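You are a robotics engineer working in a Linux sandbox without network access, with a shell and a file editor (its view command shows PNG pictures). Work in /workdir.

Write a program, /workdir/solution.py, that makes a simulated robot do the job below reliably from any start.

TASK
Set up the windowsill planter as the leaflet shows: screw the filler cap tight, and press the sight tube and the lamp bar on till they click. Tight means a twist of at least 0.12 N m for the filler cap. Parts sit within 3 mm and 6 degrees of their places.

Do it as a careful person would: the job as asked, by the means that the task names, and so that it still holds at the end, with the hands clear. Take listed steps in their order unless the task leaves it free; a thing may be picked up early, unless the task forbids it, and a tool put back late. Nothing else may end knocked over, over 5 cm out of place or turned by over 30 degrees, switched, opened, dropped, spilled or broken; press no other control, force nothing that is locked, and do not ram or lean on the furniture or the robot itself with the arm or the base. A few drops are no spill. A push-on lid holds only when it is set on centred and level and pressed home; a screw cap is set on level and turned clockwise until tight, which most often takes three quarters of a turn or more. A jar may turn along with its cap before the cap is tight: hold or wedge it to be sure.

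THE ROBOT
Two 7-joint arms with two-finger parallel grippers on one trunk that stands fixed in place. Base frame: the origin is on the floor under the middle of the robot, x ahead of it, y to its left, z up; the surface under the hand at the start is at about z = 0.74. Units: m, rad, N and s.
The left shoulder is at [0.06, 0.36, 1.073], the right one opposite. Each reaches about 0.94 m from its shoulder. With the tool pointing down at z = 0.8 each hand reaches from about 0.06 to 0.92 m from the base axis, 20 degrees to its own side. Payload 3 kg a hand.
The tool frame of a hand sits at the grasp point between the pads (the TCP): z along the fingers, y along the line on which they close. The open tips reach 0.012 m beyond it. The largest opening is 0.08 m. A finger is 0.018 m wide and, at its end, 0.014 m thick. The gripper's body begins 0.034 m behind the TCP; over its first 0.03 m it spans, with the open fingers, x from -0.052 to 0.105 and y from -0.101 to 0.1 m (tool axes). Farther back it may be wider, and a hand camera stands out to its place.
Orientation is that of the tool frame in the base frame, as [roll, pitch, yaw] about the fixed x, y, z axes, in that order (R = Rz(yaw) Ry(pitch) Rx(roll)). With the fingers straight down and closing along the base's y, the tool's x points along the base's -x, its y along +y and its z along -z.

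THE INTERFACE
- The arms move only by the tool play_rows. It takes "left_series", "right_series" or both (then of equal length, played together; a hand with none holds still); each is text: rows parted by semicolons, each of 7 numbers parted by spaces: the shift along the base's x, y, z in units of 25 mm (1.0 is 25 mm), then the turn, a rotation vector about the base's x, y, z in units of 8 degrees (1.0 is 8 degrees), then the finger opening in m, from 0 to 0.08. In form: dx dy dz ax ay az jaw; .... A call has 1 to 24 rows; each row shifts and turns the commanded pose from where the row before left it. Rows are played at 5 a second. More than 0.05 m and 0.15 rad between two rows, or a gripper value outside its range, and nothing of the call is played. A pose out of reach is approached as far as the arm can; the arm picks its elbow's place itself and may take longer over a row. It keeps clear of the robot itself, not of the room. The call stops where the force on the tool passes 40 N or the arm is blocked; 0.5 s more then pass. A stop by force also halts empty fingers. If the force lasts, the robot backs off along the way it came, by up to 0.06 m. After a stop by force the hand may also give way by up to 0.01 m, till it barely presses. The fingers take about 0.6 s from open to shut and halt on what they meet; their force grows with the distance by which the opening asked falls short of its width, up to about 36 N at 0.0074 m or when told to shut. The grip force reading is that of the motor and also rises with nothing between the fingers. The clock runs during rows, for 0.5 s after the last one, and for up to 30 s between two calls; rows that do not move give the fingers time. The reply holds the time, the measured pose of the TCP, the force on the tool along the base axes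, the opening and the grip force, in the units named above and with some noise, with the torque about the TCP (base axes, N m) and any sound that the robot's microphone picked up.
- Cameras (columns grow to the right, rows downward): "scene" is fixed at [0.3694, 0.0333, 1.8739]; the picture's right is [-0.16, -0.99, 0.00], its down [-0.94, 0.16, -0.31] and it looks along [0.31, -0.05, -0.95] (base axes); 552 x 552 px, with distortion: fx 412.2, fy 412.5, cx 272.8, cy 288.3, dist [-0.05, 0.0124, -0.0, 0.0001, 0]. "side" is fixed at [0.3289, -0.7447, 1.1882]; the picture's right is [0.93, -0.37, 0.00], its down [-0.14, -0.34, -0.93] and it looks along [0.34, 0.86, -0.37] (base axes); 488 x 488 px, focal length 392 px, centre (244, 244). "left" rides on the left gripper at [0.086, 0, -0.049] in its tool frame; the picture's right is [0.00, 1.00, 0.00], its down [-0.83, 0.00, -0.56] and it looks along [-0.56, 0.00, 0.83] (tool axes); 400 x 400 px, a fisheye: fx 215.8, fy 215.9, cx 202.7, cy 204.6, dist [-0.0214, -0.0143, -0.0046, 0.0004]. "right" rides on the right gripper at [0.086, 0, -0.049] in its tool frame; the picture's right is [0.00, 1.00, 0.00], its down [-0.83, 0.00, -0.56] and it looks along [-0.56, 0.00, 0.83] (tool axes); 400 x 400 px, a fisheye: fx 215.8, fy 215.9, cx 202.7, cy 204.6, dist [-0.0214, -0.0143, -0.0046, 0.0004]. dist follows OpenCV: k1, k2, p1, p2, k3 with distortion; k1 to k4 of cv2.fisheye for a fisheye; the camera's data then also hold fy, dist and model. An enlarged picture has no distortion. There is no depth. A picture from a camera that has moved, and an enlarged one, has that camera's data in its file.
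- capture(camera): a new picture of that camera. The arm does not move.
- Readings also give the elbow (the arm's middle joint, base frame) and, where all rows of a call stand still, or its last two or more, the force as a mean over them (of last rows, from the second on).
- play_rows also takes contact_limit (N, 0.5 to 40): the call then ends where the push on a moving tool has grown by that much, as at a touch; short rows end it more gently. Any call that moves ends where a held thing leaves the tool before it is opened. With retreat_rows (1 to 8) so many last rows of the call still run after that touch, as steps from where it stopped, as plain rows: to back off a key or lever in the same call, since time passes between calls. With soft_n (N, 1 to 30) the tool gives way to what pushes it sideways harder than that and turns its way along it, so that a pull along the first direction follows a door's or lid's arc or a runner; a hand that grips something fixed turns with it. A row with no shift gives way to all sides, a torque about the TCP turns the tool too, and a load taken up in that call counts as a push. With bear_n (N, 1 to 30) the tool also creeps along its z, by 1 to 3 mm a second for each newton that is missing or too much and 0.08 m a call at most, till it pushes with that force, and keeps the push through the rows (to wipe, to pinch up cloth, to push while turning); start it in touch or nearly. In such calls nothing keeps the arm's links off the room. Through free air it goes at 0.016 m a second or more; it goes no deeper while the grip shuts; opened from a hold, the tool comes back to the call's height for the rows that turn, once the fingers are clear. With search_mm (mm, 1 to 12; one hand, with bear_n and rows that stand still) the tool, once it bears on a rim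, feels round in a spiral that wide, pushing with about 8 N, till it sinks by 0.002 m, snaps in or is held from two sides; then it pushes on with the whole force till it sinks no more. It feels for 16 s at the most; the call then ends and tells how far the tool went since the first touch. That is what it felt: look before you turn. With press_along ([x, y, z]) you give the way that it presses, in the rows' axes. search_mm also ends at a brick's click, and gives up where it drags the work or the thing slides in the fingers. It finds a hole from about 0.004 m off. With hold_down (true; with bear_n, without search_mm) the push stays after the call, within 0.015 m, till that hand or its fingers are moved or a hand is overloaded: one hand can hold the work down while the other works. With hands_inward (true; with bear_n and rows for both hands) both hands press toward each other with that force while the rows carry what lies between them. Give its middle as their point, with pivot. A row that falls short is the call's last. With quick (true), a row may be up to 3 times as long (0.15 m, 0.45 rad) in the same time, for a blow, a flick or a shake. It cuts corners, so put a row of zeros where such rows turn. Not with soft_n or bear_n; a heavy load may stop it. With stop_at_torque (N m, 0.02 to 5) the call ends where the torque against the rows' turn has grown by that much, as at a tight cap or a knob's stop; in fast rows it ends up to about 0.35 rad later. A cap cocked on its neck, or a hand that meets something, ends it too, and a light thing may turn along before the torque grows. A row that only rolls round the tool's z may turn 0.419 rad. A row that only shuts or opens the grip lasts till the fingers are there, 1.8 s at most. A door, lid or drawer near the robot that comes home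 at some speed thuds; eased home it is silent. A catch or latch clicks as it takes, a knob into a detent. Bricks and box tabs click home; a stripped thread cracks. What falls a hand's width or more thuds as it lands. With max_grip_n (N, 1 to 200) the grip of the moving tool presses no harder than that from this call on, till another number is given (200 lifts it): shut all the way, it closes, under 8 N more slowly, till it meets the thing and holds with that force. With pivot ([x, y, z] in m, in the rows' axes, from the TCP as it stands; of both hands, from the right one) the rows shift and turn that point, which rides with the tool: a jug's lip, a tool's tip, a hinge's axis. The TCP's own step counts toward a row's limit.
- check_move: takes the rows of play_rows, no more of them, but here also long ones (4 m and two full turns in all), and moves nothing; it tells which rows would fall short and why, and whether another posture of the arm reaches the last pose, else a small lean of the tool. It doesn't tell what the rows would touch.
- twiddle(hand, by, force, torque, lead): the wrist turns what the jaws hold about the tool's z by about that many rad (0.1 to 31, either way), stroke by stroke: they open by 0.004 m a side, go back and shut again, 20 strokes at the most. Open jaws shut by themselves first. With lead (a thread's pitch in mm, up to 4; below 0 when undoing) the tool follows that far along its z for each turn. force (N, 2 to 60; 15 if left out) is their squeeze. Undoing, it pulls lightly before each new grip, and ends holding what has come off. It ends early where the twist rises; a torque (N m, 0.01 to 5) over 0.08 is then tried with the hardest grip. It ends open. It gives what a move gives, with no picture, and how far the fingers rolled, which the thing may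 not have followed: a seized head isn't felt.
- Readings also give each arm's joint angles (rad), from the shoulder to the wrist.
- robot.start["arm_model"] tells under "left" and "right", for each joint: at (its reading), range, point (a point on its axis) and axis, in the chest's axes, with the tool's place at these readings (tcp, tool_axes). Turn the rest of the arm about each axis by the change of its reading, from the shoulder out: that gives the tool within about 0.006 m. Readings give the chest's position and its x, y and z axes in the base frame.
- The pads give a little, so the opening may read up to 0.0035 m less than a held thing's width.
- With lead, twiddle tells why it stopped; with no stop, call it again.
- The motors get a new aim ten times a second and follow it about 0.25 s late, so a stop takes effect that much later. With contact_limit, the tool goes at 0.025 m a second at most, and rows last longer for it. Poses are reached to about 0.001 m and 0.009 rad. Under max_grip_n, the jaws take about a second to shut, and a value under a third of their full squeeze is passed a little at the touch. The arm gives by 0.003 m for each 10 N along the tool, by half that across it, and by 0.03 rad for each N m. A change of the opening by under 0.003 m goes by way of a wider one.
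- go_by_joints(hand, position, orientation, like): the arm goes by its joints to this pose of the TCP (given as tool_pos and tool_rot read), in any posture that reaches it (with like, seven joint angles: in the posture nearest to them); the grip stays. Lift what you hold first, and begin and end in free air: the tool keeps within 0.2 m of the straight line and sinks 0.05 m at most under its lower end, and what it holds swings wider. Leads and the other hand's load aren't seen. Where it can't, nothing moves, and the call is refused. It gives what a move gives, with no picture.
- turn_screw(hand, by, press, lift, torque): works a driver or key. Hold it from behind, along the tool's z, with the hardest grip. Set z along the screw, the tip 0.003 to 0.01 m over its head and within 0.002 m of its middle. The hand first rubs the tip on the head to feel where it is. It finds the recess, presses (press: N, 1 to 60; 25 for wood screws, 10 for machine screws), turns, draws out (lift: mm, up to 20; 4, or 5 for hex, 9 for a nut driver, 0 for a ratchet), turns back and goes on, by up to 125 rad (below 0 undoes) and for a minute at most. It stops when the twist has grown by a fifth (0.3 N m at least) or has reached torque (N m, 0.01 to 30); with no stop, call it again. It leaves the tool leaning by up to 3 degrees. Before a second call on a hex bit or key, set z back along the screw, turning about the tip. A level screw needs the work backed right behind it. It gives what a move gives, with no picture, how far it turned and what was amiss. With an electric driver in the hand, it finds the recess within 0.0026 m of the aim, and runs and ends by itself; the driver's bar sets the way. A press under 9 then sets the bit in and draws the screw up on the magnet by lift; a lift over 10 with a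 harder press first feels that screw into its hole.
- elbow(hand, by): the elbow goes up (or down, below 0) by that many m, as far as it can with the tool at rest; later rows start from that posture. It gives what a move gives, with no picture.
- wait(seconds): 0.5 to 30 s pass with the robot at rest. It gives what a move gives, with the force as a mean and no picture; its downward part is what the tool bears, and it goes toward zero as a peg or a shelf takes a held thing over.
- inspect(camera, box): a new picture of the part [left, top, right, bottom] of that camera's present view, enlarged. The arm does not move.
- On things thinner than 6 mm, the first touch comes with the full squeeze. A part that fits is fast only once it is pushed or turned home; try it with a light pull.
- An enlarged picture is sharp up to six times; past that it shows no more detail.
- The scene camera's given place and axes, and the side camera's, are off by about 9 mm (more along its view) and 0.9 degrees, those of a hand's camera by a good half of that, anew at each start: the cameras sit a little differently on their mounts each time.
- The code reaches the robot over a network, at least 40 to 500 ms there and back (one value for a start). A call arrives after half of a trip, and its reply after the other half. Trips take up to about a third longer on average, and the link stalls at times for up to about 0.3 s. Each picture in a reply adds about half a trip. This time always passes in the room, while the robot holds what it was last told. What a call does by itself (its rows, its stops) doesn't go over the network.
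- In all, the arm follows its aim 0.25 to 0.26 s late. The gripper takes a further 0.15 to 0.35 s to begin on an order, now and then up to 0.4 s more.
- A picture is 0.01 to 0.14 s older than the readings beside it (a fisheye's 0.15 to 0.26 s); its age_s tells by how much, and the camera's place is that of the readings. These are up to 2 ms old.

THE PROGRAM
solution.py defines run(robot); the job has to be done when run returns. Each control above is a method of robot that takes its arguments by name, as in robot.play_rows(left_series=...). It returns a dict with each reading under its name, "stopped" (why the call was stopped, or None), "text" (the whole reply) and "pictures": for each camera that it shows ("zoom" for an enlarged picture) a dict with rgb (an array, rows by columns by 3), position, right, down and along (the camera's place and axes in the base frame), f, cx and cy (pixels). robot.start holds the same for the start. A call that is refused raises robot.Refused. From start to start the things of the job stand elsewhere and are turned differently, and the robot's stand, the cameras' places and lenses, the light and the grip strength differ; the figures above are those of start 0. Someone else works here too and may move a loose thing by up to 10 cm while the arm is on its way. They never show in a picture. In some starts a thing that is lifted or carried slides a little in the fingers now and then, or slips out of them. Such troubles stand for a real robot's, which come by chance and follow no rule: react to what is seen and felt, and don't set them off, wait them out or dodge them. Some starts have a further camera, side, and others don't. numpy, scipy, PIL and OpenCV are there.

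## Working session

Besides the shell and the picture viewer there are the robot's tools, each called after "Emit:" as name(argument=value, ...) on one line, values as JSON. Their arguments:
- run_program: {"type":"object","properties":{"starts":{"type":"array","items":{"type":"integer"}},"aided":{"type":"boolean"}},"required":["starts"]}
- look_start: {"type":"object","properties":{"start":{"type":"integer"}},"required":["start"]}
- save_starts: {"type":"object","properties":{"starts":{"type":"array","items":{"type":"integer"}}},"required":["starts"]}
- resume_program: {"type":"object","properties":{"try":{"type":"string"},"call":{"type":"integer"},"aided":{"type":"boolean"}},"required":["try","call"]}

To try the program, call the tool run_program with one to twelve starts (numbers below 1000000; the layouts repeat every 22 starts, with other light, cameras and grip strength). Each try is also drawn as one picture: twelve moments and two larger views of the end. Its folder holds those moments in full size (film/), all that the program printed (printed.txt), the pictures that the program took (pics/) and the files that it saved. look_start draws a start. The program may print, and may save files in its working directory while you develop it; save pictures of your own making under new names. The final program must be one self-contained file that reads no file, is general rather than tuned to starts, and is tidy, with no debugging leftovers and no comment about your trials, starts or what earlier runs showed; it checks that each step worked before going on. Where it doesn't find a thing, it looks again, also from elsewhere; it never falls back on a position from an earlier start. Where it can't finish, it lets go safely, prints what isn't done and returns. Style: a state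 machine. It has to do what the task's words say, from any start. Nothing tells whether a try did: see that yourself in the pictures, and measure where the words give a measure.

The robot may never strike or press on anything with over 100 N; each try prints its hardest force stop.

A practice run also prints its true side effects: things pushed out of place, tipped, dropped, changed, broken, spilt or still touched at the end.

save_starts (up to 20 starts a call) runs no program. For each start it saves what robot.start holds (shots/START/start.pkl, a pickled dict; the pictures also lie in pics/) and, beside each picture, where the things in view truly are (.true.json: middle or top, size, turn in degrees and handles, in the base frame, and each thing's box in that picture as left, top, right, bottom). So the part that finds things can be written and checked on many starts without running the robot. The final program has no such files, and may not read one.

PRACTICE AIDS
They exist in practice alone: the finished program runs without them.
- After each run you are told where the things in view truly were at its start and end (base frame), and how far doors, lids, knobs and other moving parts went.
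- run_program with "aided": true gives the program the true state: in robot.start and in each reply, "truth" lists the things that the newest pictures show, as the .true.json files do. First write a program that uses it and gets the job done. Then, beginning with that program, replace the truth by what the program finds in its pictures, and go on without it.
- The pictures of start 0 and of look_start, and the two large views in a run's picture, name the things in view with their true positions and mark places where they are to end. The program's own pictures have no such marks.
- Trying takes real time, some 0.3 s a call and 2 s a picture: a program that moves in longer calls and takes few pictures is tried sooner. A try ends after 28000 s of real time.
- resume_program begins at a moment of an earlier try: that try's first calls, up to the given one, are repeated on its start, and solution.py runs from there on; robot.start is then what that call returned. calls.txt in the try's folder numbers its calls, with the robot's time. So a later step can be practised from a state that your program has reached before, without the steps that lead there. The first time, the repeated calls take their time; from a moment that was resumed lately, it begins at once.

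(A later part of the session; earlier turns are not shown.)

Emit:
run_program(starts=[68,69,72,74,86,88,89,91,92,93,106,107], aided=true)

```text
start 68: the program ran to its end; ended at 1033 s after 455 calls; force stops 0; side effects: none; picture: runs/028_start68/film.png
truly, at the start (base frame, m): planter tank middle [0.657, 0.085, 0.77], turned -90.0 degrees; level float middle [0.511, 0.165, 0.78], turned -166.0 degrees; planter deck middle [0.667, 0.463, 0.756], turned 0.0 degrees; net pot middle [0.412, 0.264, 0.761], turned 159.0 degrees; seedling middle [0.424, -0.091, 0.774], turned -166.0 degrees; seedling dome middle [0.459, -0.254, 0.772], turned 83.0 degrees; net pot middle [0.627, 0.319, 0.765], turned 167.0 degrees; seedling middle [0.417, -0.188, 0.774], turned 175.0 degrees; seedling dome middle [0.662, -0.147, 0.776], turned -90.0 degrees; net pot middle [0.781, 0.151, 0.761], turned 107.0 degrees; seedling middle [0.813, -0.162, 0.778], turned -92.0 degrees; seedling dome middle [0.788, 0.057, 0.772], turned -141.0 degrees; lamp post middle [0.787, -0.27, 0.845], turned -90.0 degrees; sight tube middle [0.51, 0.04, 0.765], turned 82.0 degrees; filler cap middle [0.556, 0.336, 0.752], turned -148.0 degrees; lamp bar middle [0.662, -0.296, 0.753], turned 0.0 degrees
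truly, at the end (base frame, m): planter tank middle [0.658, 0.084, 0.77], turned -90.0 degrees; level float middle [0.639, 0.209, 0.785], turned 134.0 degrees; planter deck middle [0.646, 0.084, 0.807], turned -90.0 degrees; net pot middle [0.639, 0.084, 0.794], turned 159.0 degrees; seedling middle [0.639, 0.155, 0.81], turned 174.0 degrees; seedling dome middle [0.639, 0.154, 0.837], turned 123.0 degrees; net pot middle [0.638, 0.154, 0.794], turned 125.0 degrees; seedling middle [0.639, 0.085, 0.81], turned -145.0 degrees; seedling dome middle [0.638, 0.014, 0.837], turned -80.0 degrees; net pot middle [0.639, 0.015, 0.794], turned 56.0 degrees; seedling middle [0.638, 0.015, 0.81], turned -62.0 degrees; seedling dome middle [0.639, 0.085, 0.837], turned -141.0 degrees; lamp post middle [0.716, 0.084, 0.847], turned 0.0 degrees; sight tube middle [0.638, 0.208, 0.83], turned 84.0 degrees; filler cap middle [0.638, -0.04, 0.813], turned -142.0 degrees; lamp bar middle [0.671, 0.084, 0.943], turned -90.0 degrees
The planter is set up.

start 69: the program ran to its end; ended at 949 s after 452 calls; force stops 0; side effects: none; picture: runs/028_start69/film.png
truly, at the start (base frame, m): planter tank middle [0.659, 0.047, 0.77], turned -89.0 degrees; level float middle [0.507, 0.184, 0.78], turned -93.0 degrees; planter deck middle [0.648, 0.441, 0.756], turned 3.0 degrees; net pot middle [0.59, 0.278, 0.765], turned -105.0 degrees; seedling middle [0.574, -0.176, 0.778], turned 169.0 degrees; seedling dome middle [0.791, 0.011, 0.772], turned 80.0 degrees; net pot middle [0.806, 0.088, 0.761], turned -91.0 degrees; seedling middle [0.34, -0.224, 0.774], turned 72.0 degrees; seedling dome middle [0.495, -0.03, 0.772], turned -108.0 degrees; net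 pot middle [0.732, 0.309, 0.765], turned 97.0 degrees; seedling middle [0.487, -0.142, 0.774], turned 52.0 degrees; seedling dome middle [0.784, -0.074, 0.772], turned 156.0 degrees; lamp post middle [0.787, -0.32, 0.845], turned -90.0 degrees; sight tube middle [0.463, 0.138, 0.765], turned 91.0 degrees; filler cap middle [0.787, 0.19, 0.748], turned -112.0 degrees; lamp bar middle [0.662, -0.346, 0.753], turned 0.0 degrees
truly, at the end (base frame, m): planter tank middle [0.66, 0.046, 0.77], turned -89.0 degrees; level float middle [0.637, 0.168, 0.785], turned -51.0 degrees; planter deck middle [0.648, 0.045, 0.807], turned -89.0 degrees; net pot middle [0.642, -0.025, 0.794], turned -165.0 degrees; seedling middle [0.642, -0.024, 0.81], turned 178.0 degrees; seedling dome middle [0.638, 0.114, 0.837], turned 101.0 degrees; net pot middle [0.641, 0.044, 0.794], turned 31.0 degrees; seedling middle [0.638, 0.113, 0.81], turned 73.0 degrees; seedling dome middle [0.64, 0.044, 0.837], turned -101.0 degrees; net pot middle [0.639, 0.114, 0.794], turned 18.0 degrees; seedling middle [0.641, 0.044, 0.81], turned 84.0 degrees; seedling dome middle [0.643, -0.025, 0.837], turned 168.0 degrees; lamp post middle [0.718, 0.047, 0.847], turned -89.0 degrees; sight tube middle [0.637, 0.168, 0.83], turned 102.0 degrees; filler cap middle [0.643, -0.08, 0.813], turned -113.0 degrees; lamp bar middle [0.672, 0.046, 0.943], turned -89.0 degrees
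The planter is set up.

start 72: the program ran to its end; ended at 909 s after 471 calls; force stops 0; side effects: none; picture: runs/028_start72/film.png
truly, at the start (base frame, m): planter tank middle [0.707, 0.085, 0.77], turned -90.0 degrees; level float middle [0.72, 0.298, 0.784], turned 173.0 degrees; planter deck middle [0.717, 0.463, 0.756], turned 0.0 degrees; net pot middle [0.526, 0.207, 0.761], turned -146.0 degrees; seedling middle [0.548, 0.029, 0.774], turned -93.0 degrees; seedling dome middle [0.837, -0.06, 0.772], turned -178.0 degrees; net pot middle [0.568, 0.112, 0.761], turned 99.0 degrees; seedling middle [0.484, -0.033, 0.774], turned 1.0 degrees; seedling dome middle [0.572, -0.154, 0.776], turned 57.0 degrees; net pot middle [0.836, 0.097, 0.761], turned 150.0 degrees; seedling middle [0.857, 0.013, 0.774], turned 33.0 degrees; seedling dome middle [0.772, -0.202, 0.776], turned 68.0 degrees; lamp post middle [0.811, -0.298, 0.845], turned -94.0 degrees; sight tube middle [0.821, 0.178, 0.765], turned -76.0 degrees; filler cap middle [0.768, 0.355, 0.752], turned -73.0 degrees; lamp bar middle [0.684, -0.315, 0.753], turned -4.0 degrees
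truly, at the end (base frame, m): planter tank middle [0.71, 0.085, 0.77], turned -90.0 degrees; level float middle [0.689, 0.208, 0.785], turned 94.0 degrees; planter deck middle [0.697, 0.084, 0.807], turned -90.0 degrees; net pot middle [0.69, 0.014, 0.794], turned 165.0 degrees; seedling middle [0.689, 0.083, 0.81], turned -83.0 degrees; seedling dome middle [0.689, 0.014, 0.837], turned -67.0 degrees; net pot middle [0.69, 0.153, 0.794], turned 9.0 degrees; seedling middle [0.691, 0.153, 0.81], turned -25.0 degrees; seedling dome middle [0.69, 0.154, 0.837], turned 77.0 degrees; net pot middle [0.691, 0.084, 0.794], turned -49.0 degrees; seedling middle [0.69, 0.013, 0.81], turned 133.0 degrees; seedling dome middle [0.691, 0.085, 0.837], turned 108.0 degrees; lamp post middle [0.767, 0.084, 0.847], turned -90.0 degrees; sight tube middle [0.689, 0.208, 0.83], turned -76.0 degrees; filler cap middle [0.69, -0.04, 0.813], turned -97.0 degrees; lamp bar middle [0.722, 0.084, 0.943], turned -90.0 degrees
Setback: the dome is not where it was
The planter is set up.

start 74: the program ran to its end; ended at 1107 s after 488 calls; force stops 0; side effects: none; picture: runs/028_start74/film.png
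truly, at the start (base frame, m): planter tank middle [0.657, 0.135, 0.77], turned -90.0 degrees; level float middle [0.673, 0.437, 0.784], turned 13.0 degrees; planter deck middle [0.655, 0.533, 0.756], turned 1.0 degrees; net pot middle [0.786, 0.271, 0.761], turned -171.0 degrees; seedling middle [0.419, -0.01, 0.774], turned -33.0 degrees; seedling dome middle [0.796, 0.047, 0.772], turned 87.0 degrees; net pot middle [0.489, 0.15, 0.761], turned 116.0 degrees; seedling middle [0.534, 0.018, 0.774], turned -164.0 degrees; seedling dome middle [0.392, -0.152, 0.772], turned -157.0 degrees; net pot middle [0.59, 0.384, 0.765], turned 13.0 degrees; seedling middle [0.85, -0.196, 0.774], turned 48.0 degrees; seedling dome middle [0.795, -0.099, 0.776], turned 167.0 degrees; lamp post middle [0.787, -0.22, 0.845], turned -90.0 degrees; sight tube middle [0.804, 0.117, 0.765], turned -67.0 degrees; filler cap middle [0.473, 0.295, 0.748], turned -15.0 degrees; lamp bar middle [0.662, -0.246, 0.753], turned 0.0 degrees
truly, at the end (base frame, m): planter tank middle [0.658, 0.138, 0.77], turned -90.0 degrees; level float middle [0.638, 0.262, 0.785], turned -86.0 degrees; planter deck middle [0.646, 0.137, 0.807], turned -90.0 degrees; net pot middle [0.638, 0.066, 0.794], turned 128.0 degrees; seedling middle [0.639, 0.137, 0.81], turned -13.0 degrees; seedling dome middle [0.638, 0.136, 0.837], turned -123.0 degrees; net pot middle [0.638, 0.136, 0.794], turned 116.0 degrees; seedling middle [0.64, 0.206, 0.81], turned 155.0 degrees; seedling dome middle [0.64, 0.206, 0.837], turned -117.0 degrees; net pot middle [0.639, 0.207, 0.794], turned -77.0 degrees; seedling middle [0.638, 0.066, 0.81], turned -92.0 degrees; seedling dome middle [0.639, 0.066, 0.837], turned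 176.0 degrees; lamp post middle [0.716, 0.138, 0.847], turned -90.0 degrees; sight tube middle [0.638, 0.261, 0.83], turned -27.0 degrees; filler cap middle [0.637, 0.013, 0.813], turned -38.0 degrees; lamp bar middle [0.67, 0.137, 0.943], turned -90.0 degrees
The planter is set up.

start 86: the program ran to its end; ended at 1096 s after 536 calls; force stops 0; side effects: none; picture: runs/028_start86/film.png
truly, at the start (base frame, m): planter tank middle [0.707, 0.135, 0.77], turned -90.0 degrees; level float middle [0.535, 0.19, 0.78], turned -129.0 degrees; planter deck middle [0.711, 0.517, 0.756], turned 0.0 degrees; net pot middle [0.508, 0.302, 0.761], turned -136.0 degrees; seedling middle [0.467, -0.04, 0.774], turned -22.0 degrees; seedling dome middle [0.585, 0.033, 0.772], turned -154.0 degrees; net pot middle [0.591, 0.275, 0.761], turned 173.0 degrees; seedling middle [0.838, 0.087, 0.774], turned -111.0 degrees; seedling dome middle [0.929, -0.26, 0.772], turned 134.0 degrees; net pot middle [0.839, 0.213, 0.761], turned -151.0 degrees; seedling middle [0.828, -0.159, 0.778], turned 3.0 degrees; seedling dome middle [0.746, -0.128, 0.776], turned -122.0 degrees; lamp post middle [0.837, -0.22, 0.845], turned -90.0 degrees; sight tube middle [0.828, 0.282, 0.765], turned 100.0 degrees; filler cap middle [0.829, 0.384, 0.752], turned 163.0 degrees; lamp bar middle [0.712, -0.246, 0.753], turned 0.0 degrees
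truly, at the end (base frame, m): planter tank middle [0.709, 0.136, 0.77], turned -90.0 degrees; level float middle [0.689, 0.261, 0.785], turned 163.0 degrees; planter deck middle [0.697, 0.137, 0.807], turned -90.0 degrees; net pot middle [0.69, 0.137, 0.794], turned -146.0 degrees; seedling middle [0.691, 0.069, 0.81], turned -12.0 degrees; seedling dome middle [0.689, 0.138, 0.837], turned -144.0 degrees; net pot middle [0.69, 0.206, 0.794], turned 93.0 degrees; seedling middle [0.69, 0.139, 0.81], turned 49.0 degrees; seedling dome middle [0.69, 0.069, 0.837], turned -137.0 degrees; net pot middle [0.69, 0.068, 0.794], turned -71.0 degrees; seedling middle [0.689, 0.206, 0.81], turned 82.0 degrees; seedling dome middle [0.69, 0.205, 0.837], turned -95.0 degrees; lamp post middle [0.766, 0.136, 0.847], turned 90.0 degrees; sight tube middle [0.69, 0.261, 0.83], turned 40.0 degrees; filler cap middle [0.689, 0.013, 0.813], turned -172.0 degrees; lamp bar middle [0.721, 0.136, 0.943], turned -90.0 degrees
Setback: the dome is not where it was
The planter is set up.

start 88: the program ran to its end; ended at 1012 s after 554 calls; force stops 0; side effects: none; picture: runs/028_start88/film.png
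truly, at the start (base frame, m): planter tank middle [0.725, 0.138, 0.77], turned -94.0 degrees; level float middle [0.505, 0.265, 0.78], turned -18.0 degrees; planter deck middle [0.724, 0.553, 0.756], turned 0.0 degrees; net pot middle [0.499, 0.052, 0.761], turned 93.0 degrees; seedling middle [0.587, 0.045, 0.774], turned -145.0 degrees; seedling dome middle [0.617, -0.097, 0.776], turned -90.0 degrees; net pot middle [0.601, 0.274, 0.761], turned 10.0 degrees; seedling middle [0.838, 0.076, 0.774], turned 99.0 degrees; seedling dome middle [0.731, -0.112, 0.776], turned 16.0 degrees; net pot middle [0.852, 0.44, 0.765], turned -151.0 degrees; seedling middle [0.487, -0.198, 0.774], turned 33.0 degrees; seedling dome middle [0.945, -0.181, 0.772], turned -31.0 degrees; lamp post middle [0.837, -0.22, 0.845], turned -90.0 degrees; sight tube middle [0.717, 0.453, 0.769], turned 141.0 degrees; filler cap middle [0.849, 0.278, 0.748], turned 71.0 degrees; lamp bar middle [0.712, -0.246, 0.753], turned 0.0 degrees
truly, at the end (base frame, m): planter tank middle [0.726, 0.137, 0.77], turned -93.0 degrees; level float middle [0.714, 0.261, 0.785], turned -102.0 degrees; planter deck middle [0.714, 0.137, 0.807], turned -93.0 degrees; net pot middle [0.706, 0.138, 0.794], turned 99.0 degrees; seedling middle [0.703, 0.065, 0.81], turned -169.0 degrees; seedling dome middle [0.712, 0.206, 0.837], turned -64.0 degrees; net pot middle [0.71, 0.206, 0.794], turned -84.0 degrees; seedling middle [0.711, 0.207, 0.81], turned -134.0 degrees; seedling dome middle [0.707, 0.138, 0.837], turned 23.0 degrees; net pot middle [0.702, 0.066, 0.794], turned -85.0 degrees; seedling middle [0.707, 0.138, 0.81], turned 59.0 degrees; seedling dome middle [0.701, 0.066, 0.837], turned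 86.0 degrees; lamp post middle [0.784, 0.134, 0.847], turned 87.0 degrees; sight tube middle [0.713, 0.261, 0.83], turned 129.0 degrees; filler cap middle [0.699, 0.013, 0.813], turned -176.0 degrees; lamp bar middle [0.739, 0.137, 0.943], turned -93.0 degrees
Setback: there is less room round the dome than there seemed to be
The planter is set up.

start 89: the program ran to its end; ended at 818 s after 441 calls; force stops 0; side effects: none; picture: runs/028_start89/film.png
truly, at the start (base frame, m): planter tank middle [0.664, 0.136, 0.77], turned -92.0 degrees; level float middle [0.482, 0.288, 0.78], turned 41.0 degrees; planter deck middle [0.667, 0.513, 0.756], turned 0.0 degrees; net pot middle [0.679, 0.349, 0.765], turned -6.0 degrees; seedling middle [0.515, -0.007, 0.774], turned 87.0 degrees; seedling dome middle [0.362, -0.034, 0.772], turned -158.0 degrees; net pot middle [0.77, 0.391, 0.765], turned 67.0 degrees; seedling middle [0.634, -0.138, 0.778], turned 125.0 degrees; seedling dome middle [0.793, -0.014, 0.772], turned 35.0 degrees; net pot middle [0.787, 0.192, 0.761], turned 119.0 degrees; seedling middle [0.812, -0.297, 0.778], turned -77.0 degrees; seedling dome middle [0.452, 0.002, 0.772], turned 91.0 degrees; lamp post middle [0.787, -0.22, 0.845], turned -90.0 degrees; sight tube middle [0.522, 0.081, 0.765], turned 10.0 degrees; filler cap middle [0.46, 0.166, 0.748], turned -110.0 degrees; lamp bar middle [0.662, -0.246, 0.753], turned 0.0 degrees
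truly, at the end (base frame, m): planter tank middle [0.666, 0.136, 0.77], turned -91.0 degrees; level float middle [0.648, 0.261, 0.785], turned -40.0 degrees; planter deck middle [0.653, 0.137, 0.807], turned -91.0 degrees; net pot middle [0.645, 0.067, 0.794], turned -17.0 degrees; seedling middle [0.648, 0.206, 0.81], turned 56.0 degrees; seedling dome middle [0.647, 0.137, 0.837], turned -170.0 degrees; net pot middle [0.648, 0.207, 0.794], turned -25.0 degrees; seedling middle [0.646, 0.137, 0.81], turned 144.0 degrees; seedling dome middle [0.648, 0.207, 0.837], turned 44.0 degrees; net pot middle [0.646, 0.137, 0.794], turned 107.0 degrees; seedling middle [0.644, 0.067, 0.81], turned -8.0 degrees; seedling dome middle [0.644, 0.067, 0.837], turned 90.0 degrees; lamp post middle [0.723, 0.135, 0.847], turned -91.0 degrees; sight tube middle [0.648, 0.261, 0.83], turned 38.0 degrees; filler cap middle [0.642, 0.013, 0.813], turned -104.0 degrees; lamp bar middle [0.678, 0.136, 0.943], turned -91.0 degrees
The planter is set up.

start 91: the program ran to its end; ended at 1007 s after 478 calls; force stops 0; side effects: none; picture: runs/028_start91/film.png
truly, at the start (base frame, m): planter tank middle [0.659, 0.047, 0.77], turned -89.0 degrees; level float middle [0.507, 0.184, 0.78], turned -93.0 degrees; planter deck middle [0.648, 0.441, 0.756], turned 3.0 degrees; net pot middle [0.59, 0.278, 0.765], turned -105.0 degrees; seedling middle [0.574, -0.176, 0.778], turned 169.0 degrees; seedling dome middle [0.791, 0.011, 0.772], turned 80.0 degrees; net pot middle [0.806, 0.088, 0.761], turned -91.0 degrees; seedling middle [0.34, -0.224, 0.774], turned 72.0 degrees; seedling dome middle [0.495, -0.03, 0.772], turned -108.0 degrees; net pot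 middle [0.732, 0.309, 0.765], turned 97.0 degrees; seedling middle [0.487, -0.142, 0.774], turned 52.0 degrees; seedling dome middle [0.784, -0.074, 0.772], turned 156.0 degrees; lamp post middle [0.787, -0.32, 0.845], turned -90.0 degrees; sight tube middle [0.463, 0.138, 0.765], turned 91.0 degrees; filler cap middle [0.787, 0.19, 0.748], turned -112.0 degrees; lamp bar middle [0.662, -0.346, 0.753], turned 0.0 degrees
truly, at the end (base frame, m): planter tank middle [0.661, 0.044, 0.77], turned -89.0 degrees; level float middle [0.638, 0.168, 0.785], turned -52.0 degrees; planter deck middle [0.649, 0.044, 0.807], turned -89.0 degrees; net pot middle [0.641, 0.044, 0.794], turned -115.0 degrees; seedling middle [0.639, 0.115, 0.81], turned 160.0 degrees; seedling dome middle [0.64, 0.115, 0.837], turned 91.0 degrees; net pot middle [0.643, -0.025, 0.794], turned 1.0 degrees; seedling middle [0.64, 0.042, 0.81], turned 113.0 degrees; seedling dome middle [0.644, -0.024, 0.837], turned -116.0 degrees; net pot middle [0.64, 0.114, 0.794], turned 18.0 degrees; seedling middle [0.643, -0.027, 0.81], turned 53.0 degrees; seedling dome middle [0.641, 0.044, 0.837], turned 168.0 degrees; lamp post middle [0.718, 0.046, 0.847], turned 91.0 degrees; sight tube middle [0.639, 0.168, 0.83], turned 102.0 degrees; filler cap middle [0.643, -0.08, 0.813], turned -113.0 degrees; lamp bar middle [0.673, 0.045, 0.943], turned -89.0 degrees
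Setback: the deck is not where it was
The planter is set up.

start 92: the program ran to its end; ended at 419 s after 161 calls; force stops 0; side effects: none; picture: runs/028_start92/film.png
truly, at the start (base frame, m): planter tank middle [0.513, 0.139, 0.77], turned -48.0 degrees; level float middle [0.765, 0.421, 0.784], turned 112.0 degrees; planter deck middle [0.667, 0.513, 0.756], turned 0.0 degrees; net pot middle [0.557, 0.388, 0.765], turned -126.0 degrees; seedling middle [0.817, -0.178, 0.778], turned -143.0 degrees; seedling dome middle [0.437, -0.164, 0.772], turned -136.0 degrees; net pot middle [0.67, 0.41, 0.765], turned -90.0 degrees; seedling middle [0.535, -0.136, 0.778], turned 4.0 degrees; seedling dome middle [0.766, 0.128, 0.772], turned -83.0 degrees; net pot middle [0.761, 0.243, 0.761], turned 24.0 degrees; seedling middle [0.741, 0.06, 0.774], turned -70.0 degrees; seedling dome middle [0.643, -0.127, 0.776], turned -124.0 degrees; lamp post middle [0.787, -0.22, 0.845], turned -90.0 degrees; sight tube middle [0.627, 0.357, 0.769], turned -90.0 degrees; filler cap middle [0.803, 0.359, 0.752], turned -20.0 degrees; lamp bar middle [0.662, -0.246, 0.753], turned 0.0 degrees
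truly, at the end (base frame, m): planter tank middle [0.514, 0.14, 0.77], turned -47.0 degrees; level float middle [0.415, 0.216, 0.785], turned 64.0 degrees; planter deck middle [0.505, 0.132, 0.807], turned -47.0 degrees; net pot middle [0.557, 0.388, 0.765], turned -126.0 degrees; seedling middle [0.817, -0.178, 0.778], turned -143.0 degrees; seedling dome middle [0.437, -0.164, 0.772], turned -136.0 degrees; net pot middle [0.67, 0.41, 0.765], turned -90.0 degrees; seedling middle [0.535, -0.136, 0.778], turned 4.0 degrees; seedling dome middle [0.766, 0.128, 0.772], turned -83.0 degrees; net pot middle [0.761, 0.243, 0.761], turned 24.0 degrees; seedling middle [0.741, 0.06, 0.774], turned -70.0 degrees; seedling dome middle [0.643, -0.127, 0.776], turned -124.0 degrees; lamp post middle [0.787, -0.22, 0.845], turned -90.0 degrees; sight tube middle [0.627, 0.357, 0.769], turned -90.0 degrees; filler cap middle [0.803, 0.359, 0.752], turned -20.0 degrees; lamp bar middle [0.662, -0.246, 0.753], turned 0.0 degrees
Setback: no hand can get at the cap
Setback: no hand can get at the cap
Setback: no hand can get at the cap
Setback: no hand can get at the cap
Setback: no hand can get at the cap
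Setback: no hand can get at the cap
Setback: no hand can get at the cap
Setback: no hand can get at the cap
Not done: seat the cap, seat the tube, seat the pot, seat the pot, seat the pot, seat the seedling, seat the seedling, seat the seedling, seat the dome, seat the dome, seat the dome, seat the post, seat the bar, tighten the cap

start 93: the program ran to its end; ended at 921 s after 472 calls; force stops 0; side effects: none; picture: runs/028_start93/film.png
truly, at the start (base frame, m): planter tank middle [0.464, 0.036, 0.77], turned 50.0 degrees; level float middle [0.681, 0.247, 0.784], turned -124.0 degrees; planter deck middle [0.667, 0.413, 0.756], turned 0.0 degrees; net pot middle [0.585, 0.31, 0.765], turned -90.0 degrees; seedling middle [0.442, -0.274, 0.774], turned -164.0 degrees; seedling dome middle [0.747, -0.032, 0.772], turned 78.0 degrees; net pot middle [0.67, 0.31, 0.765], turned -90.0 degrees; seedling middle [0.6, -0.256, 0.778], turned -91.0 degrees; seedling dome middle [0.657, -0.195, 0.776], turned -91.0 degrees; net pot middle [0.775, 0.282, 0.765], turned 37.0 degrees; seedling middle [0.683, -0.255, 0.778], turned -173.0 degrees; seedling dome middle [0.768, 0.107, 0.772], turned 130.0 degrees; lamp post middle [0.779, -0.321, 0.845], turned -91.0 degrees; sight tube middle [0.418, 0.255, 0.765], turned 111.0 degrees; filler cap middle [0.67, 0.062, 0.748], turned 120.0 degrees; lamp bar middle [0.653, -0.344, 0.753], turned -1.0 degrees
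truly, at the end (base frame, m): planter tank middle [0.464, 0.039, 0.77], turned 49.0 degrees; level float middle [0.398, -0.068, 0.785], turned 115.0 degrees; planter deck middle [0.474, 0.031, 0.807], turned 49.0 degrees; net pot middle [0.433, -0.027, 0.794], turned -41.0 degrees; seedling middle [0.434, -0.027, 0.81], turned -134.0 degrees; seedling dome middle [0.433, -0.027, 0.837], turned 88.0 degrees; net pot middle [0.524, 0.079, 0.794], turned -80.0 degrees; seedling middle [0.479, 0.027, 0.81], turned -122.0 degrees; seedling dome middle [0.524, 0.079, 0.837], turned -72.0 degrees; net pot middle [0.479, 0.026, 0.794], turned 26.0 degrees; seedling middle [0.523, 0.08, 0.81], turned -124.0 degrees; seedling dome middle [0.48, 0.025, 0.837], turned 110.0 degrees; lamp post middle [0.421, 0.077, 0.847], turned -41.0 degrees; sight tube middle [0.399, -0.068, 0.83], turned 82.0 degrees; filler cap middle [0.56, 0.12, 0.813], turned -74.0 degrees; lamp bar middle [0.455, 0.048, 0.943], turned 49.0 degrees
The planter is set up.

start 106: the program ran to its end; ended at 1080 s after 526 calls; force stops 0; side effects: none; picture: runs/028_start106/film.png
truly, at the start (base frame, m): planter tank middle [0.657, 0.085, 0.77], turned -90.0 degrees; level float middle [0.878, 0.347, 0.78], turned 162.0 degrees; planter deck middle [0.642, 0.467, 0.756], turned -1.0 degrees; net pot middle [0.523, 0.134, 0.761], turned 172.0 degrees; seedling middle [0.46, -0.08, 0.774], turned -3.0 degrees; seedling dome middle [0.467, 0.042, 0.772], turned -162.0 degrees; net pot middle [0.454, 0.192, 0.761], turned -89.0 degrees; seedling middle [0.78, 0.05, 0.774], turned -32.0 degrees; seedling dome middle [0.411, -0.217, 0.772], turned -166.0 degrees; net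 pot middle [0.785, 0.215, 0.761], turned -40.0 degrees; seedling middle [0.517, -0.313, 0.778], turned -127.0 degrees; seedling dome middle [0.886, -0.193, 0.772], turned 147.0 degrees; lamp post middle [0.787, -0.27, 0.845], turned -90.0 degrees; sight tube middle [0.513, 0.372, 0.769], turned 56.0 degrees; filler cap middle [0.541, 0.312, 0.752], turned -36.0 degrees; lamp bar middle [0.662, -0.296, 0.753], turned 0.0 degrees
truly, at the end (base frame, m): planter tank middle [0.66, 0.085, 0.77], turned -90.0 degrees; level float middle [0.641, 0.209, 0.785], turned -113.0 degrees; planter deck middle [0.648, 0.084, 0.807], turned -90.0 degrees; net pot middle [0.642, 0.154, 0.794], turned 82.0 degrees; seedling middle [0.64, 0.085, 0.81], turned 25.0 degrees; seedling dome middle [0.639, 0.016, 0.837], turned -173.0 degrees; net pot middle [0.639, 0.015, 0.794], turned -140.0 degrees; seedling middle [0.639, 0.014, 0.81], turned -32.0 degrees; seedling dome middle [0.641, 0.154, 0.837], turned -146.0 degrees; net pot middle [0.64, 0.085, 0.794], turned -51.0 degrees; seedling middle [0.643, 0.152, 0.81], turned -67.0 degrees; seedling dome middle [0.639, 0.085, 0.837], turned -174.0 degrees; lamp post middle [0.718, 0.084, 0.847], turned 0.0 degrees; sight tube middle [0.641, 0.208, 0.83], turned 45.0 degrees; filler cap middle [0.64, -0.04, 0.813], turned -140.0 degrees; lamp bar middle [0.673, 0.084, 0.943], turned -90.0 degrees
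Setback: the float has left the fingers
Setback: stopped in row 5 (left hand): the held thing left the tool; the commanded pose is now the measured one
The planter is set up.

start 107: the program ran to its end; ended at 1021 s after 473 calls; force stops 0; side effects: none; picture: runs/028_start107/film.png
truly, at the start (base frame, m): planter tank middle [0.657, 0.185, 0.77], turned -90.0 degrees; level float middle [0.527, 0.229, 0.78], turned 17.0 degrees; planter deck middle [0.667, 0.563, 0.756], turned 0.0 degrees; net pot middle [0.373, 0.395, 0.761], turned 137.0 degrees; seedling middle [0.392, -0.076, 0.774], turned 97.0 degrees; seedling dome middle [0.487, 0.121, 0.772], turned 130.0 degrees; net pot middle [0.778, 0.287, 0.761], turned -83.0 degrees; seedling middle [0.415, 0.0, 0.774], turned 151.0 degrees; seedling dome middle [0.639, -0.061, 0.776], turned -164.0 degrees; net pot middle [0.782, 0.454, 0.765], turned -145.0 degrees; seedling middle [0.544, 0.038, 0.774], turned 145.0 degrees; seedling dome middle [0.887, -0.113, 0.772], turned -73.0 degrees; lamp post middle [0.787, -0.17, 0.845], turned -90.0 degrees; sight tube middle [0.585, 0.425, 0.769], turned -154.0 degrees; filler cap middle [0.468, 0.297, 0.748], turned 146.0 degrees; lamp bar middle [0.662, -0.196, 0.753], turned 0.0 degrees
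truly, at the end (base frame, m): planter tank middle [0.659, 0.187, 0.77], turned -89.0 degrees; level float middle [0.637, 0.31, 0.785], turned -53.0 degrees; planter deck middle [0.647, 0.187, 0.807], turned -90.0 degrees; net pot middle [0.64, 0.187, 0.794], turned 118.0 degrees; seedling middle [0.639, 0.256, 0.81], turned 78.0 degrees; seedling dome middle [0.639, 0.187, 0.837], turned 141.0 degrees; net pot middle [0.638, 0.256, 0.794], turned -163.0 degrees; seedling middle [0.642, 0.117, 0.81], turned 152.0 degrees; seedling dome middle [0.638, 0.256, 0.837], turned -143.0 degrees; net pot middle [0.641, 0.117, 0.794], turned 136.0 degrees; seedling middle [0.64, 0.188, 0.81], turned 146.0 degrees; seedling dome middle [0.964, -0.135, 0.772], turned -73.0 degrees; lamp post middle [0.46, -0.1, 0.842], turned -90.0 degrees; sight tube middle [0.638, 0.311, 0.83], turned -144.0 degrees; filler cap middle [0.64, 0.063, 0.813], turned 134.0 degrees; lamp bar middle [0.662, -0.196, 0.753], turned 0.0 degrees
Setback: the dome is not where it was
Setback: no hand can get at the dome
Setback: no hand can get at the dome
Setback: no hand can get at the dome
Setback: no hand can get at the dome
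Setback: no hand can get at the dome
Setback: no hand can get at the dome
Setback: no hand can get at the dome
Not done: seat the dome, seat the post, seat the bar
```

```bash
cd /workdir; cat tmp/odd.py | head -30; cd tmp; python3 odd.py ../runs/028_start{92,106,107,88} 2>&1 | cut -c1-200 | head -70; cd ..; grep "  found" runs/028_start92/log.txt | tail -1;  grep "  found" runs/028_start107/log.txt | tail -1
```

```text
import sys, re, glob
# prints the unusual lines of run logs
for d in sys.argv[1:]:
    print('==', d); last=None; seen={}
    for l in open(d+'/log.txt'):
        l=l.rstrip(); show=False
        m=re.match(r'(\w+) t=(\d+) #(\d+)',l)
        if m: last=m.group(0)
        if l.startswith('   fit'):
            sup=float(re.search(r'sup ([\d.]+)',l).group(1)); e=re.search(r'err \[([^\]]*)\]',l)
            e=[float(x) for x in e.group(1).split()] if e else [0,0,0]
            big=max(abs(e[0]),abs(e[1]))
            if 'refresh' in l: show = False
            else: show = sup<0.62 or big>2.6 or abs(e[2])>3.5
        elif 'EXC' in l or 'WATCHDOG' in l or 'REACH' in l or 'ASIDE' in l or 'DRAG' in l or 'END' in l or 'thud' in l or 'left the' in l or 'passed its' in l: show=True
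        elif 'sink short' in l: show=float(l.split()[2])>3
        elif 'snug' in l: show='False' in l
        elif l.startswith('PRINT') and 'Setback' not in l: show=True
        if show:
            key=re.sub(r'[-\d.]+','',l)[:45].replace(' ',''); seen[key]=seen.get(key,0)+1
            if seen[key]<=2: print('[%s]'%last, re.sub(r'\s+',' ',l)[:175])
== ../runs/028_start92
[choose t=203 #88]  EXC Trouble('no hand can get at the cap') ['choose:1626']
[choose t=233 #99]  EXC Trouble('no hand can get at the cap') ['choose:1626']
[finish t=404 #159] PRINT Not done: seat the cap, seat the tube, seat the pot, seat the pot, seat the pot, seat the seedling, seat the seedling, seat the seedling, seat the dome, seat the dome, s
[finish t=404 #159] END t=418 calls 161 cpu 166
== ../runs/028_start106
[pick t=126 #45]  EXC Trouble('the float has left the fingers') ['pick:1665', 'feel_held:1516']
[pick t=126 #45] PRINT Setback: the float has left the fingers
[pick t=234 #97]  #106 the held thing left the tool; the commanded pose is now the measured o F [-0.6 0.3 0.4] z0.8173
[pick t=234 #97]  EXC Trouble('stopped in row 5 (left hand): the held thing left the tool; the commanded pose is now the measured one') ['pick:1664', 'move:895']
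[pick t=234 #97] PRINT Setback: stopped in row 5 (left hand): the held thing left the tool; the commanded pose is now the measured one
[align t=613 #300]  fit see_held pot #[304] sup 0.59 n[124] moved [ 4.3 -0.7 6.7] err [ 8.5 -4.1 -6.5] tilt 13.7/0
[align t=613 #300]  fit see_held pot #[304] sup 0.51 n[137] moved [-3.3 1.4 8.7] err [-8.7 1.9 -4.2] tilt 13.7/0
[align t=652 #319]  fit see_seated pot #[330] sup 0.61 n[266] moved [-0.2 1.9 -2.7] err [ 0.7 0.7 -2.4] tilt 0.3/0
[align t=874 #426]  fit see_held dome #[430] sup 0.76 n[191] moved [-0.1 0.5 -0.1] err [4.7 2.4 0.1] tilt 6.2/0
[align t=874 #426]  fit see_held dome #[430] sup 0.76 n[188] moved [-5.8 -4.1 -0.6] err [3.9 1.8 0.8] tilt 8.2/0
[align t=991 #486]  fit see_held post #[490] sup 0.64 n[206] moved [-16. -1.2 -5.8] err [ 8. -0.8 -2.2] tilt 9.2/0 yaw 0.0
[align t=991 #486]  fit see_held post #[490] sup 0.85 n[199] moved [-1.7 -0.6 7.9] err [-2.3 -0.9 -4.7] tilt 0.9/0 yaw 0.0
[align t=1042 #508]  fit see_held tank #[513] sup 0.93 n[69] moved [ 1.2 0.6 -5.8] err [ 27.2 2.5 216.2] tilt 5.2/0 yaw -0.8
[align t=1042 #508]  fit see_held tank #[513] sup 0.81 n[69] moved [-1.3 1. -4.5] err [ 29.7 2.6 219.6] tilt 7.0/0 yaw -1.0
[finish t=1072 #523] PRINT The planter is set up.
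[finish t=1072 #523] END t=1080 calls 526 cpu 130
== ../runs/028_start107
[choose t=781 #377]  plan post right worth 2.91 at 0.789,-0.169 h -0.02 lean -0.00 -> h 0.00 open 29 ASIDE 0.46,-0.10
[choose t=781 #377]  plan post right worth 3.06 at 0.790,-0.170 h 0.05 lean -0.00 -> h 0.00 open 29 ASIDE 0.46,-0.10
[pick t=832 #395]  fit c_pick dome #[397] sup 0.08 n[244] moved [ 1.9 -1.7 0.1] err [-72.8 21.7 -0.8] tilt 0.0/0
[pick t=832 #395]  EXC Trouble('the dome is not where it was') ['pick:1652', 'confirm:1388']
[choose t=863 #410]  EXC Trouble('no hand can get at the dome') ['choose:1626']
[choose t=892 #421]  EXC Trouble('no hand can get at the dome') ['choose:1626']
[finish t=1011 #471] PRINT Not done: seat the dome, seat the post, seat the bar
[finish t=1011 #471] END t=1020 calls 473 cpu 168
== ../runs/028_start88
[align t=597 #341]  fit see_held seedling #[345] sup 0.59 n[224] moved [ 1.2 -0.2 1.2] err [ 1.4 -1.9 -12.2] tilt 0.7/1
[align t=597 #341]  fit see_held seedling #[345] sup 0.75 n[201] moved [-2.2 3.8 8.4] err [ 0.6 -0.9 -4.7] tilt 2.9/1
[choose t=719 #409]  plan post right worth 2.74 at 0.837,-0.220 h 3.15 lean 0.17 -> h 0.00 open 29 ASIDE 0.46,-0.15
[choose t=719 #409]  plan post right worth 2.90 at 0.836,-0.219 h 3.14 lean 0.17 -> h 0.00 open 29 ASIDE 0.46,-0.15
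[choose t=775 #433]  plan dome right worth 1.72 at 0.947,-0.181 h 3.32 lean 0.88 -> h 1.57 open 28 ASIDE 0.46,0.10
[choose t=775 #433]  plan dome right worth 1.88 at 0.944,-0.181 h 0.17 lean -0.75 -> h 2.44 open 28 ASIDE 0.46,0.10
[set_aside t=805 #445]  fit see_held dome #[448] sup 0.73 n[195] moved [ 3. -2.1 -0.5] err [-3.6 5. 1.4] tilt 11.2/0
[set_aside t=805 #445]  fit see_held dome #[448] sup 0.54 n[208] moved [-2.5 2. 7.2] err [-1.6 2.9 -5.9] tilt 1.9/0
[align t=886 #487]  sink short 47.6 try 0 off [-0.3 -0.4] F [ 0.7 -0.1 0.1]
[align t=905 #498]  fit see_held post #[502] sup 0.66 n[214] moved [14.3 1.5 -5.8] err [-10.5 1.5 -3.4] tilt 9.6/2 yaw 0.1
[choose t=926 #510]  plan bar right worth 2.97 at 0.712,-0.246 h 1.57 lean -0.00 -> h 0.00 open 36 ASIDE 0.46,-0.00
[choose t=926 #510]  plan bar right worth 3.12 at 0.712,-0.246 h 1.57 lean -0.00 -> h 0.00 open 36 ASIDE 0.46,-0.00
[set_aside t=950 #521]  fit see_held tank #[523] sup 1.00 n[101] moved [ 0.1 -0.3 0.1] err [-254.4 -139.5 26. ] tilt 0.4/0 yaw 3.1
[align t=988 #540]  fit see_held tank #[544] sup 0.95 n[129] moved [-0.4 0.1 -1.4] err [ 29.4 -3. 217.7] tilt 3.7/0 yaw -0.3
[finish t=1007 #552] PRINT The planter is set up.
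[finish t=1007 #552] END t=1012 calls 554 cpu 113
  found leaf(0.86,0.13) yell(0.67,0.46) blue(0.67,-0.19) wall(1.05,0.00) bar(0.67,-0.26) pot(0.56,0.39) pot(0.76,0.24) pot(0.67,0.41) cap(0.81,0.36) dome(0.44,-0.17) dome(0.77,0.12) dome(0.65,-0.13) seed(0.75,0.06) seed(0.83,-0.19) seed(0.54,-0.14) post(0.80,-0.23) tube(0.63,0.36) tank(0.51,0.13) floa(0.42,0.22) deck(0.51,0.13)
  found leaf(0.86,0.19) yell(0.67,0.51) blue(0.67,-0.14) wall(1.05,0.00) bar(0.66,-0.20) dome(0.97,-0.14) post(0.46,-0.10) tank(0.65,0.19) floa(0.64,0.31) deck(0.65,0.19) cap(0.64,0.06) tube(0.64,0.31) pot(0.64,0.19) pot(0.64,0.26) pot(0.64,0.12) seed(0.64,0.19) seed(0.64,0.26) seed(0.64,0.12) dome(0.64,0.19) dome(0.64,0.26)
```

```bash
cd /workdir; grep -A14 -E "^align.*seedling" runs/028_start106/log.txt | grep -E "^align|held moved|sink|see_seated|measure_tank" | cut -c1-170; ls runs/028_start106
```

```text
align t=728 #360 cpu 95 seedling
   fit measure_tank tank     #[362] sup 0.94 n[70] moved [ 0.5  0.9 -1.5] err [ 1.5 -0.2 -1. ] tilt 0.0/0 yaw -0.2
   held moved [ 0.3  0.4 -0.5] turn 0.2 w 29.1 err [ 0.6 -0.5  0.2] tilt 0.2/0
   fit measure_tank tank     #[362, 364] sup 0.86 n[70, 14] moved [ 0.  -0.1 -1.5] err [ 1.5 -0.3 -1. ] tilt 0.0/0 yaw -0.2
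  sink short -0.1 try 0 off [-0.4  1. ] F [-0.3 -0.3  0.9]
   fit see_seated   seedling #[369] sup 0.89 n[266] moved [-0.5  0.8  0.5] err [-0.5 -0.4  0.5] tilt 0.5/0
align t=773 #382 cpu 99 seedling
   fit measure_tank tank     #[385] sup 1.00 n[41] moved [ 0.2 -0.3 -1. ] err [ 1.6 -0.6 -0.5] tilt 0.0/0 yaw -0.2
   held moved [ 0.3 -0.2 -0.1] turn 0.1 w 29.6 err [-0.1 -0.5  0.5] tilt 0.2/0
   fit measure_tank tank     #[385, 387] sup 1.00 n[41, 14] moved [-0.1 -0.1 -0.8] err [ 1.6 -0.7 -0.3] tilt 0.0/0 yaw -0.2
  sink short 0.6 try 0 off [ 1.3 -2.1] F [-0.2 -0.2  1.7]
   fit see_seated   seedling #[392] sup 0.89 n[265] moved [ 1.3 -1.9  0.4] err [0.1 0.1 0.4] tilt 0.7/0
align t=825 #404 cpu 102 seedling
   fit measure_tank tank     #[406] sup 0.85 n[61] moved [-0.2 -0.2 -1.3] err [ 1.4 -1.  -0.8] tilt 0.0/0 yaw -0.4
   held moved [-0.2 -0.9 -0.1] turn 0.7 w 29.6 err [-0.1 -0.6 -0.8] tilt 1.0/1
   fit measure_tank tank     #[406, 408] sup 0.78 n[61, 20] moved [ 0.   0.1 -1.3] err [ 1.4 -0.9 -0.8] tilt 0.0/0 yaw -0.3
  sink short -0.4 try 0 off [-0.6 -0.5] F [-0.2 -0.1  0.8]
   fit see_seated   seedling #[414] sup 0.94 n[266] moved [-1.  -0.1  0.6] err [-0.3  0.2  0.6] tilt 0.3/0
calls.log
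calls.txt
film
film.png
fits.pkl
log.txt
pics
printed.txt
solution.py
```

```bash
cd /workdir; ls; wc -l dev/*.py; cat build.sh; ls runs | tail -5
```

```text
__pycache__
build.sh
build2.sh
dev
pics
runs
shots
solution.py
start0
tmp
   112 dev/a_head.py
   129 dev/b_shapes.py
   243 dev/b_view.py
    58 dev/base0.py
   243 dev/c_find.py
   213 dev/d_arm.py
   296 dev/e_plan.py
   671 dev/f_job.py
    41 dev/t_common.py
    59 dev/t_drop.py
    38 dev/t_drop2.py
   107 dev/t_trace.py
    83 dev/vis0.py
  2293 total
#!/bin/bash
# build.sh [trace] [extra files]
cd /workdir
cat dev/a_head.py dev/b_shapes.py dev/b_view.py dev/c_find.py dev/d_arm.py dev/e_plan.py dev/f_job.py > tmp/final.py
if [ "$1" = trace ]; then shift; cat tmp/final.py "$@" dev/t_trace.py > solution.py; else cp tmp/final.py solution.py; fi
python3 -m py_compile solution.py && python3 -m pyflakes tmp/final.py 2>/dev/null; wc -l solution.py
028_start88
028_start89
028_start91
028_start92
028_start93
```

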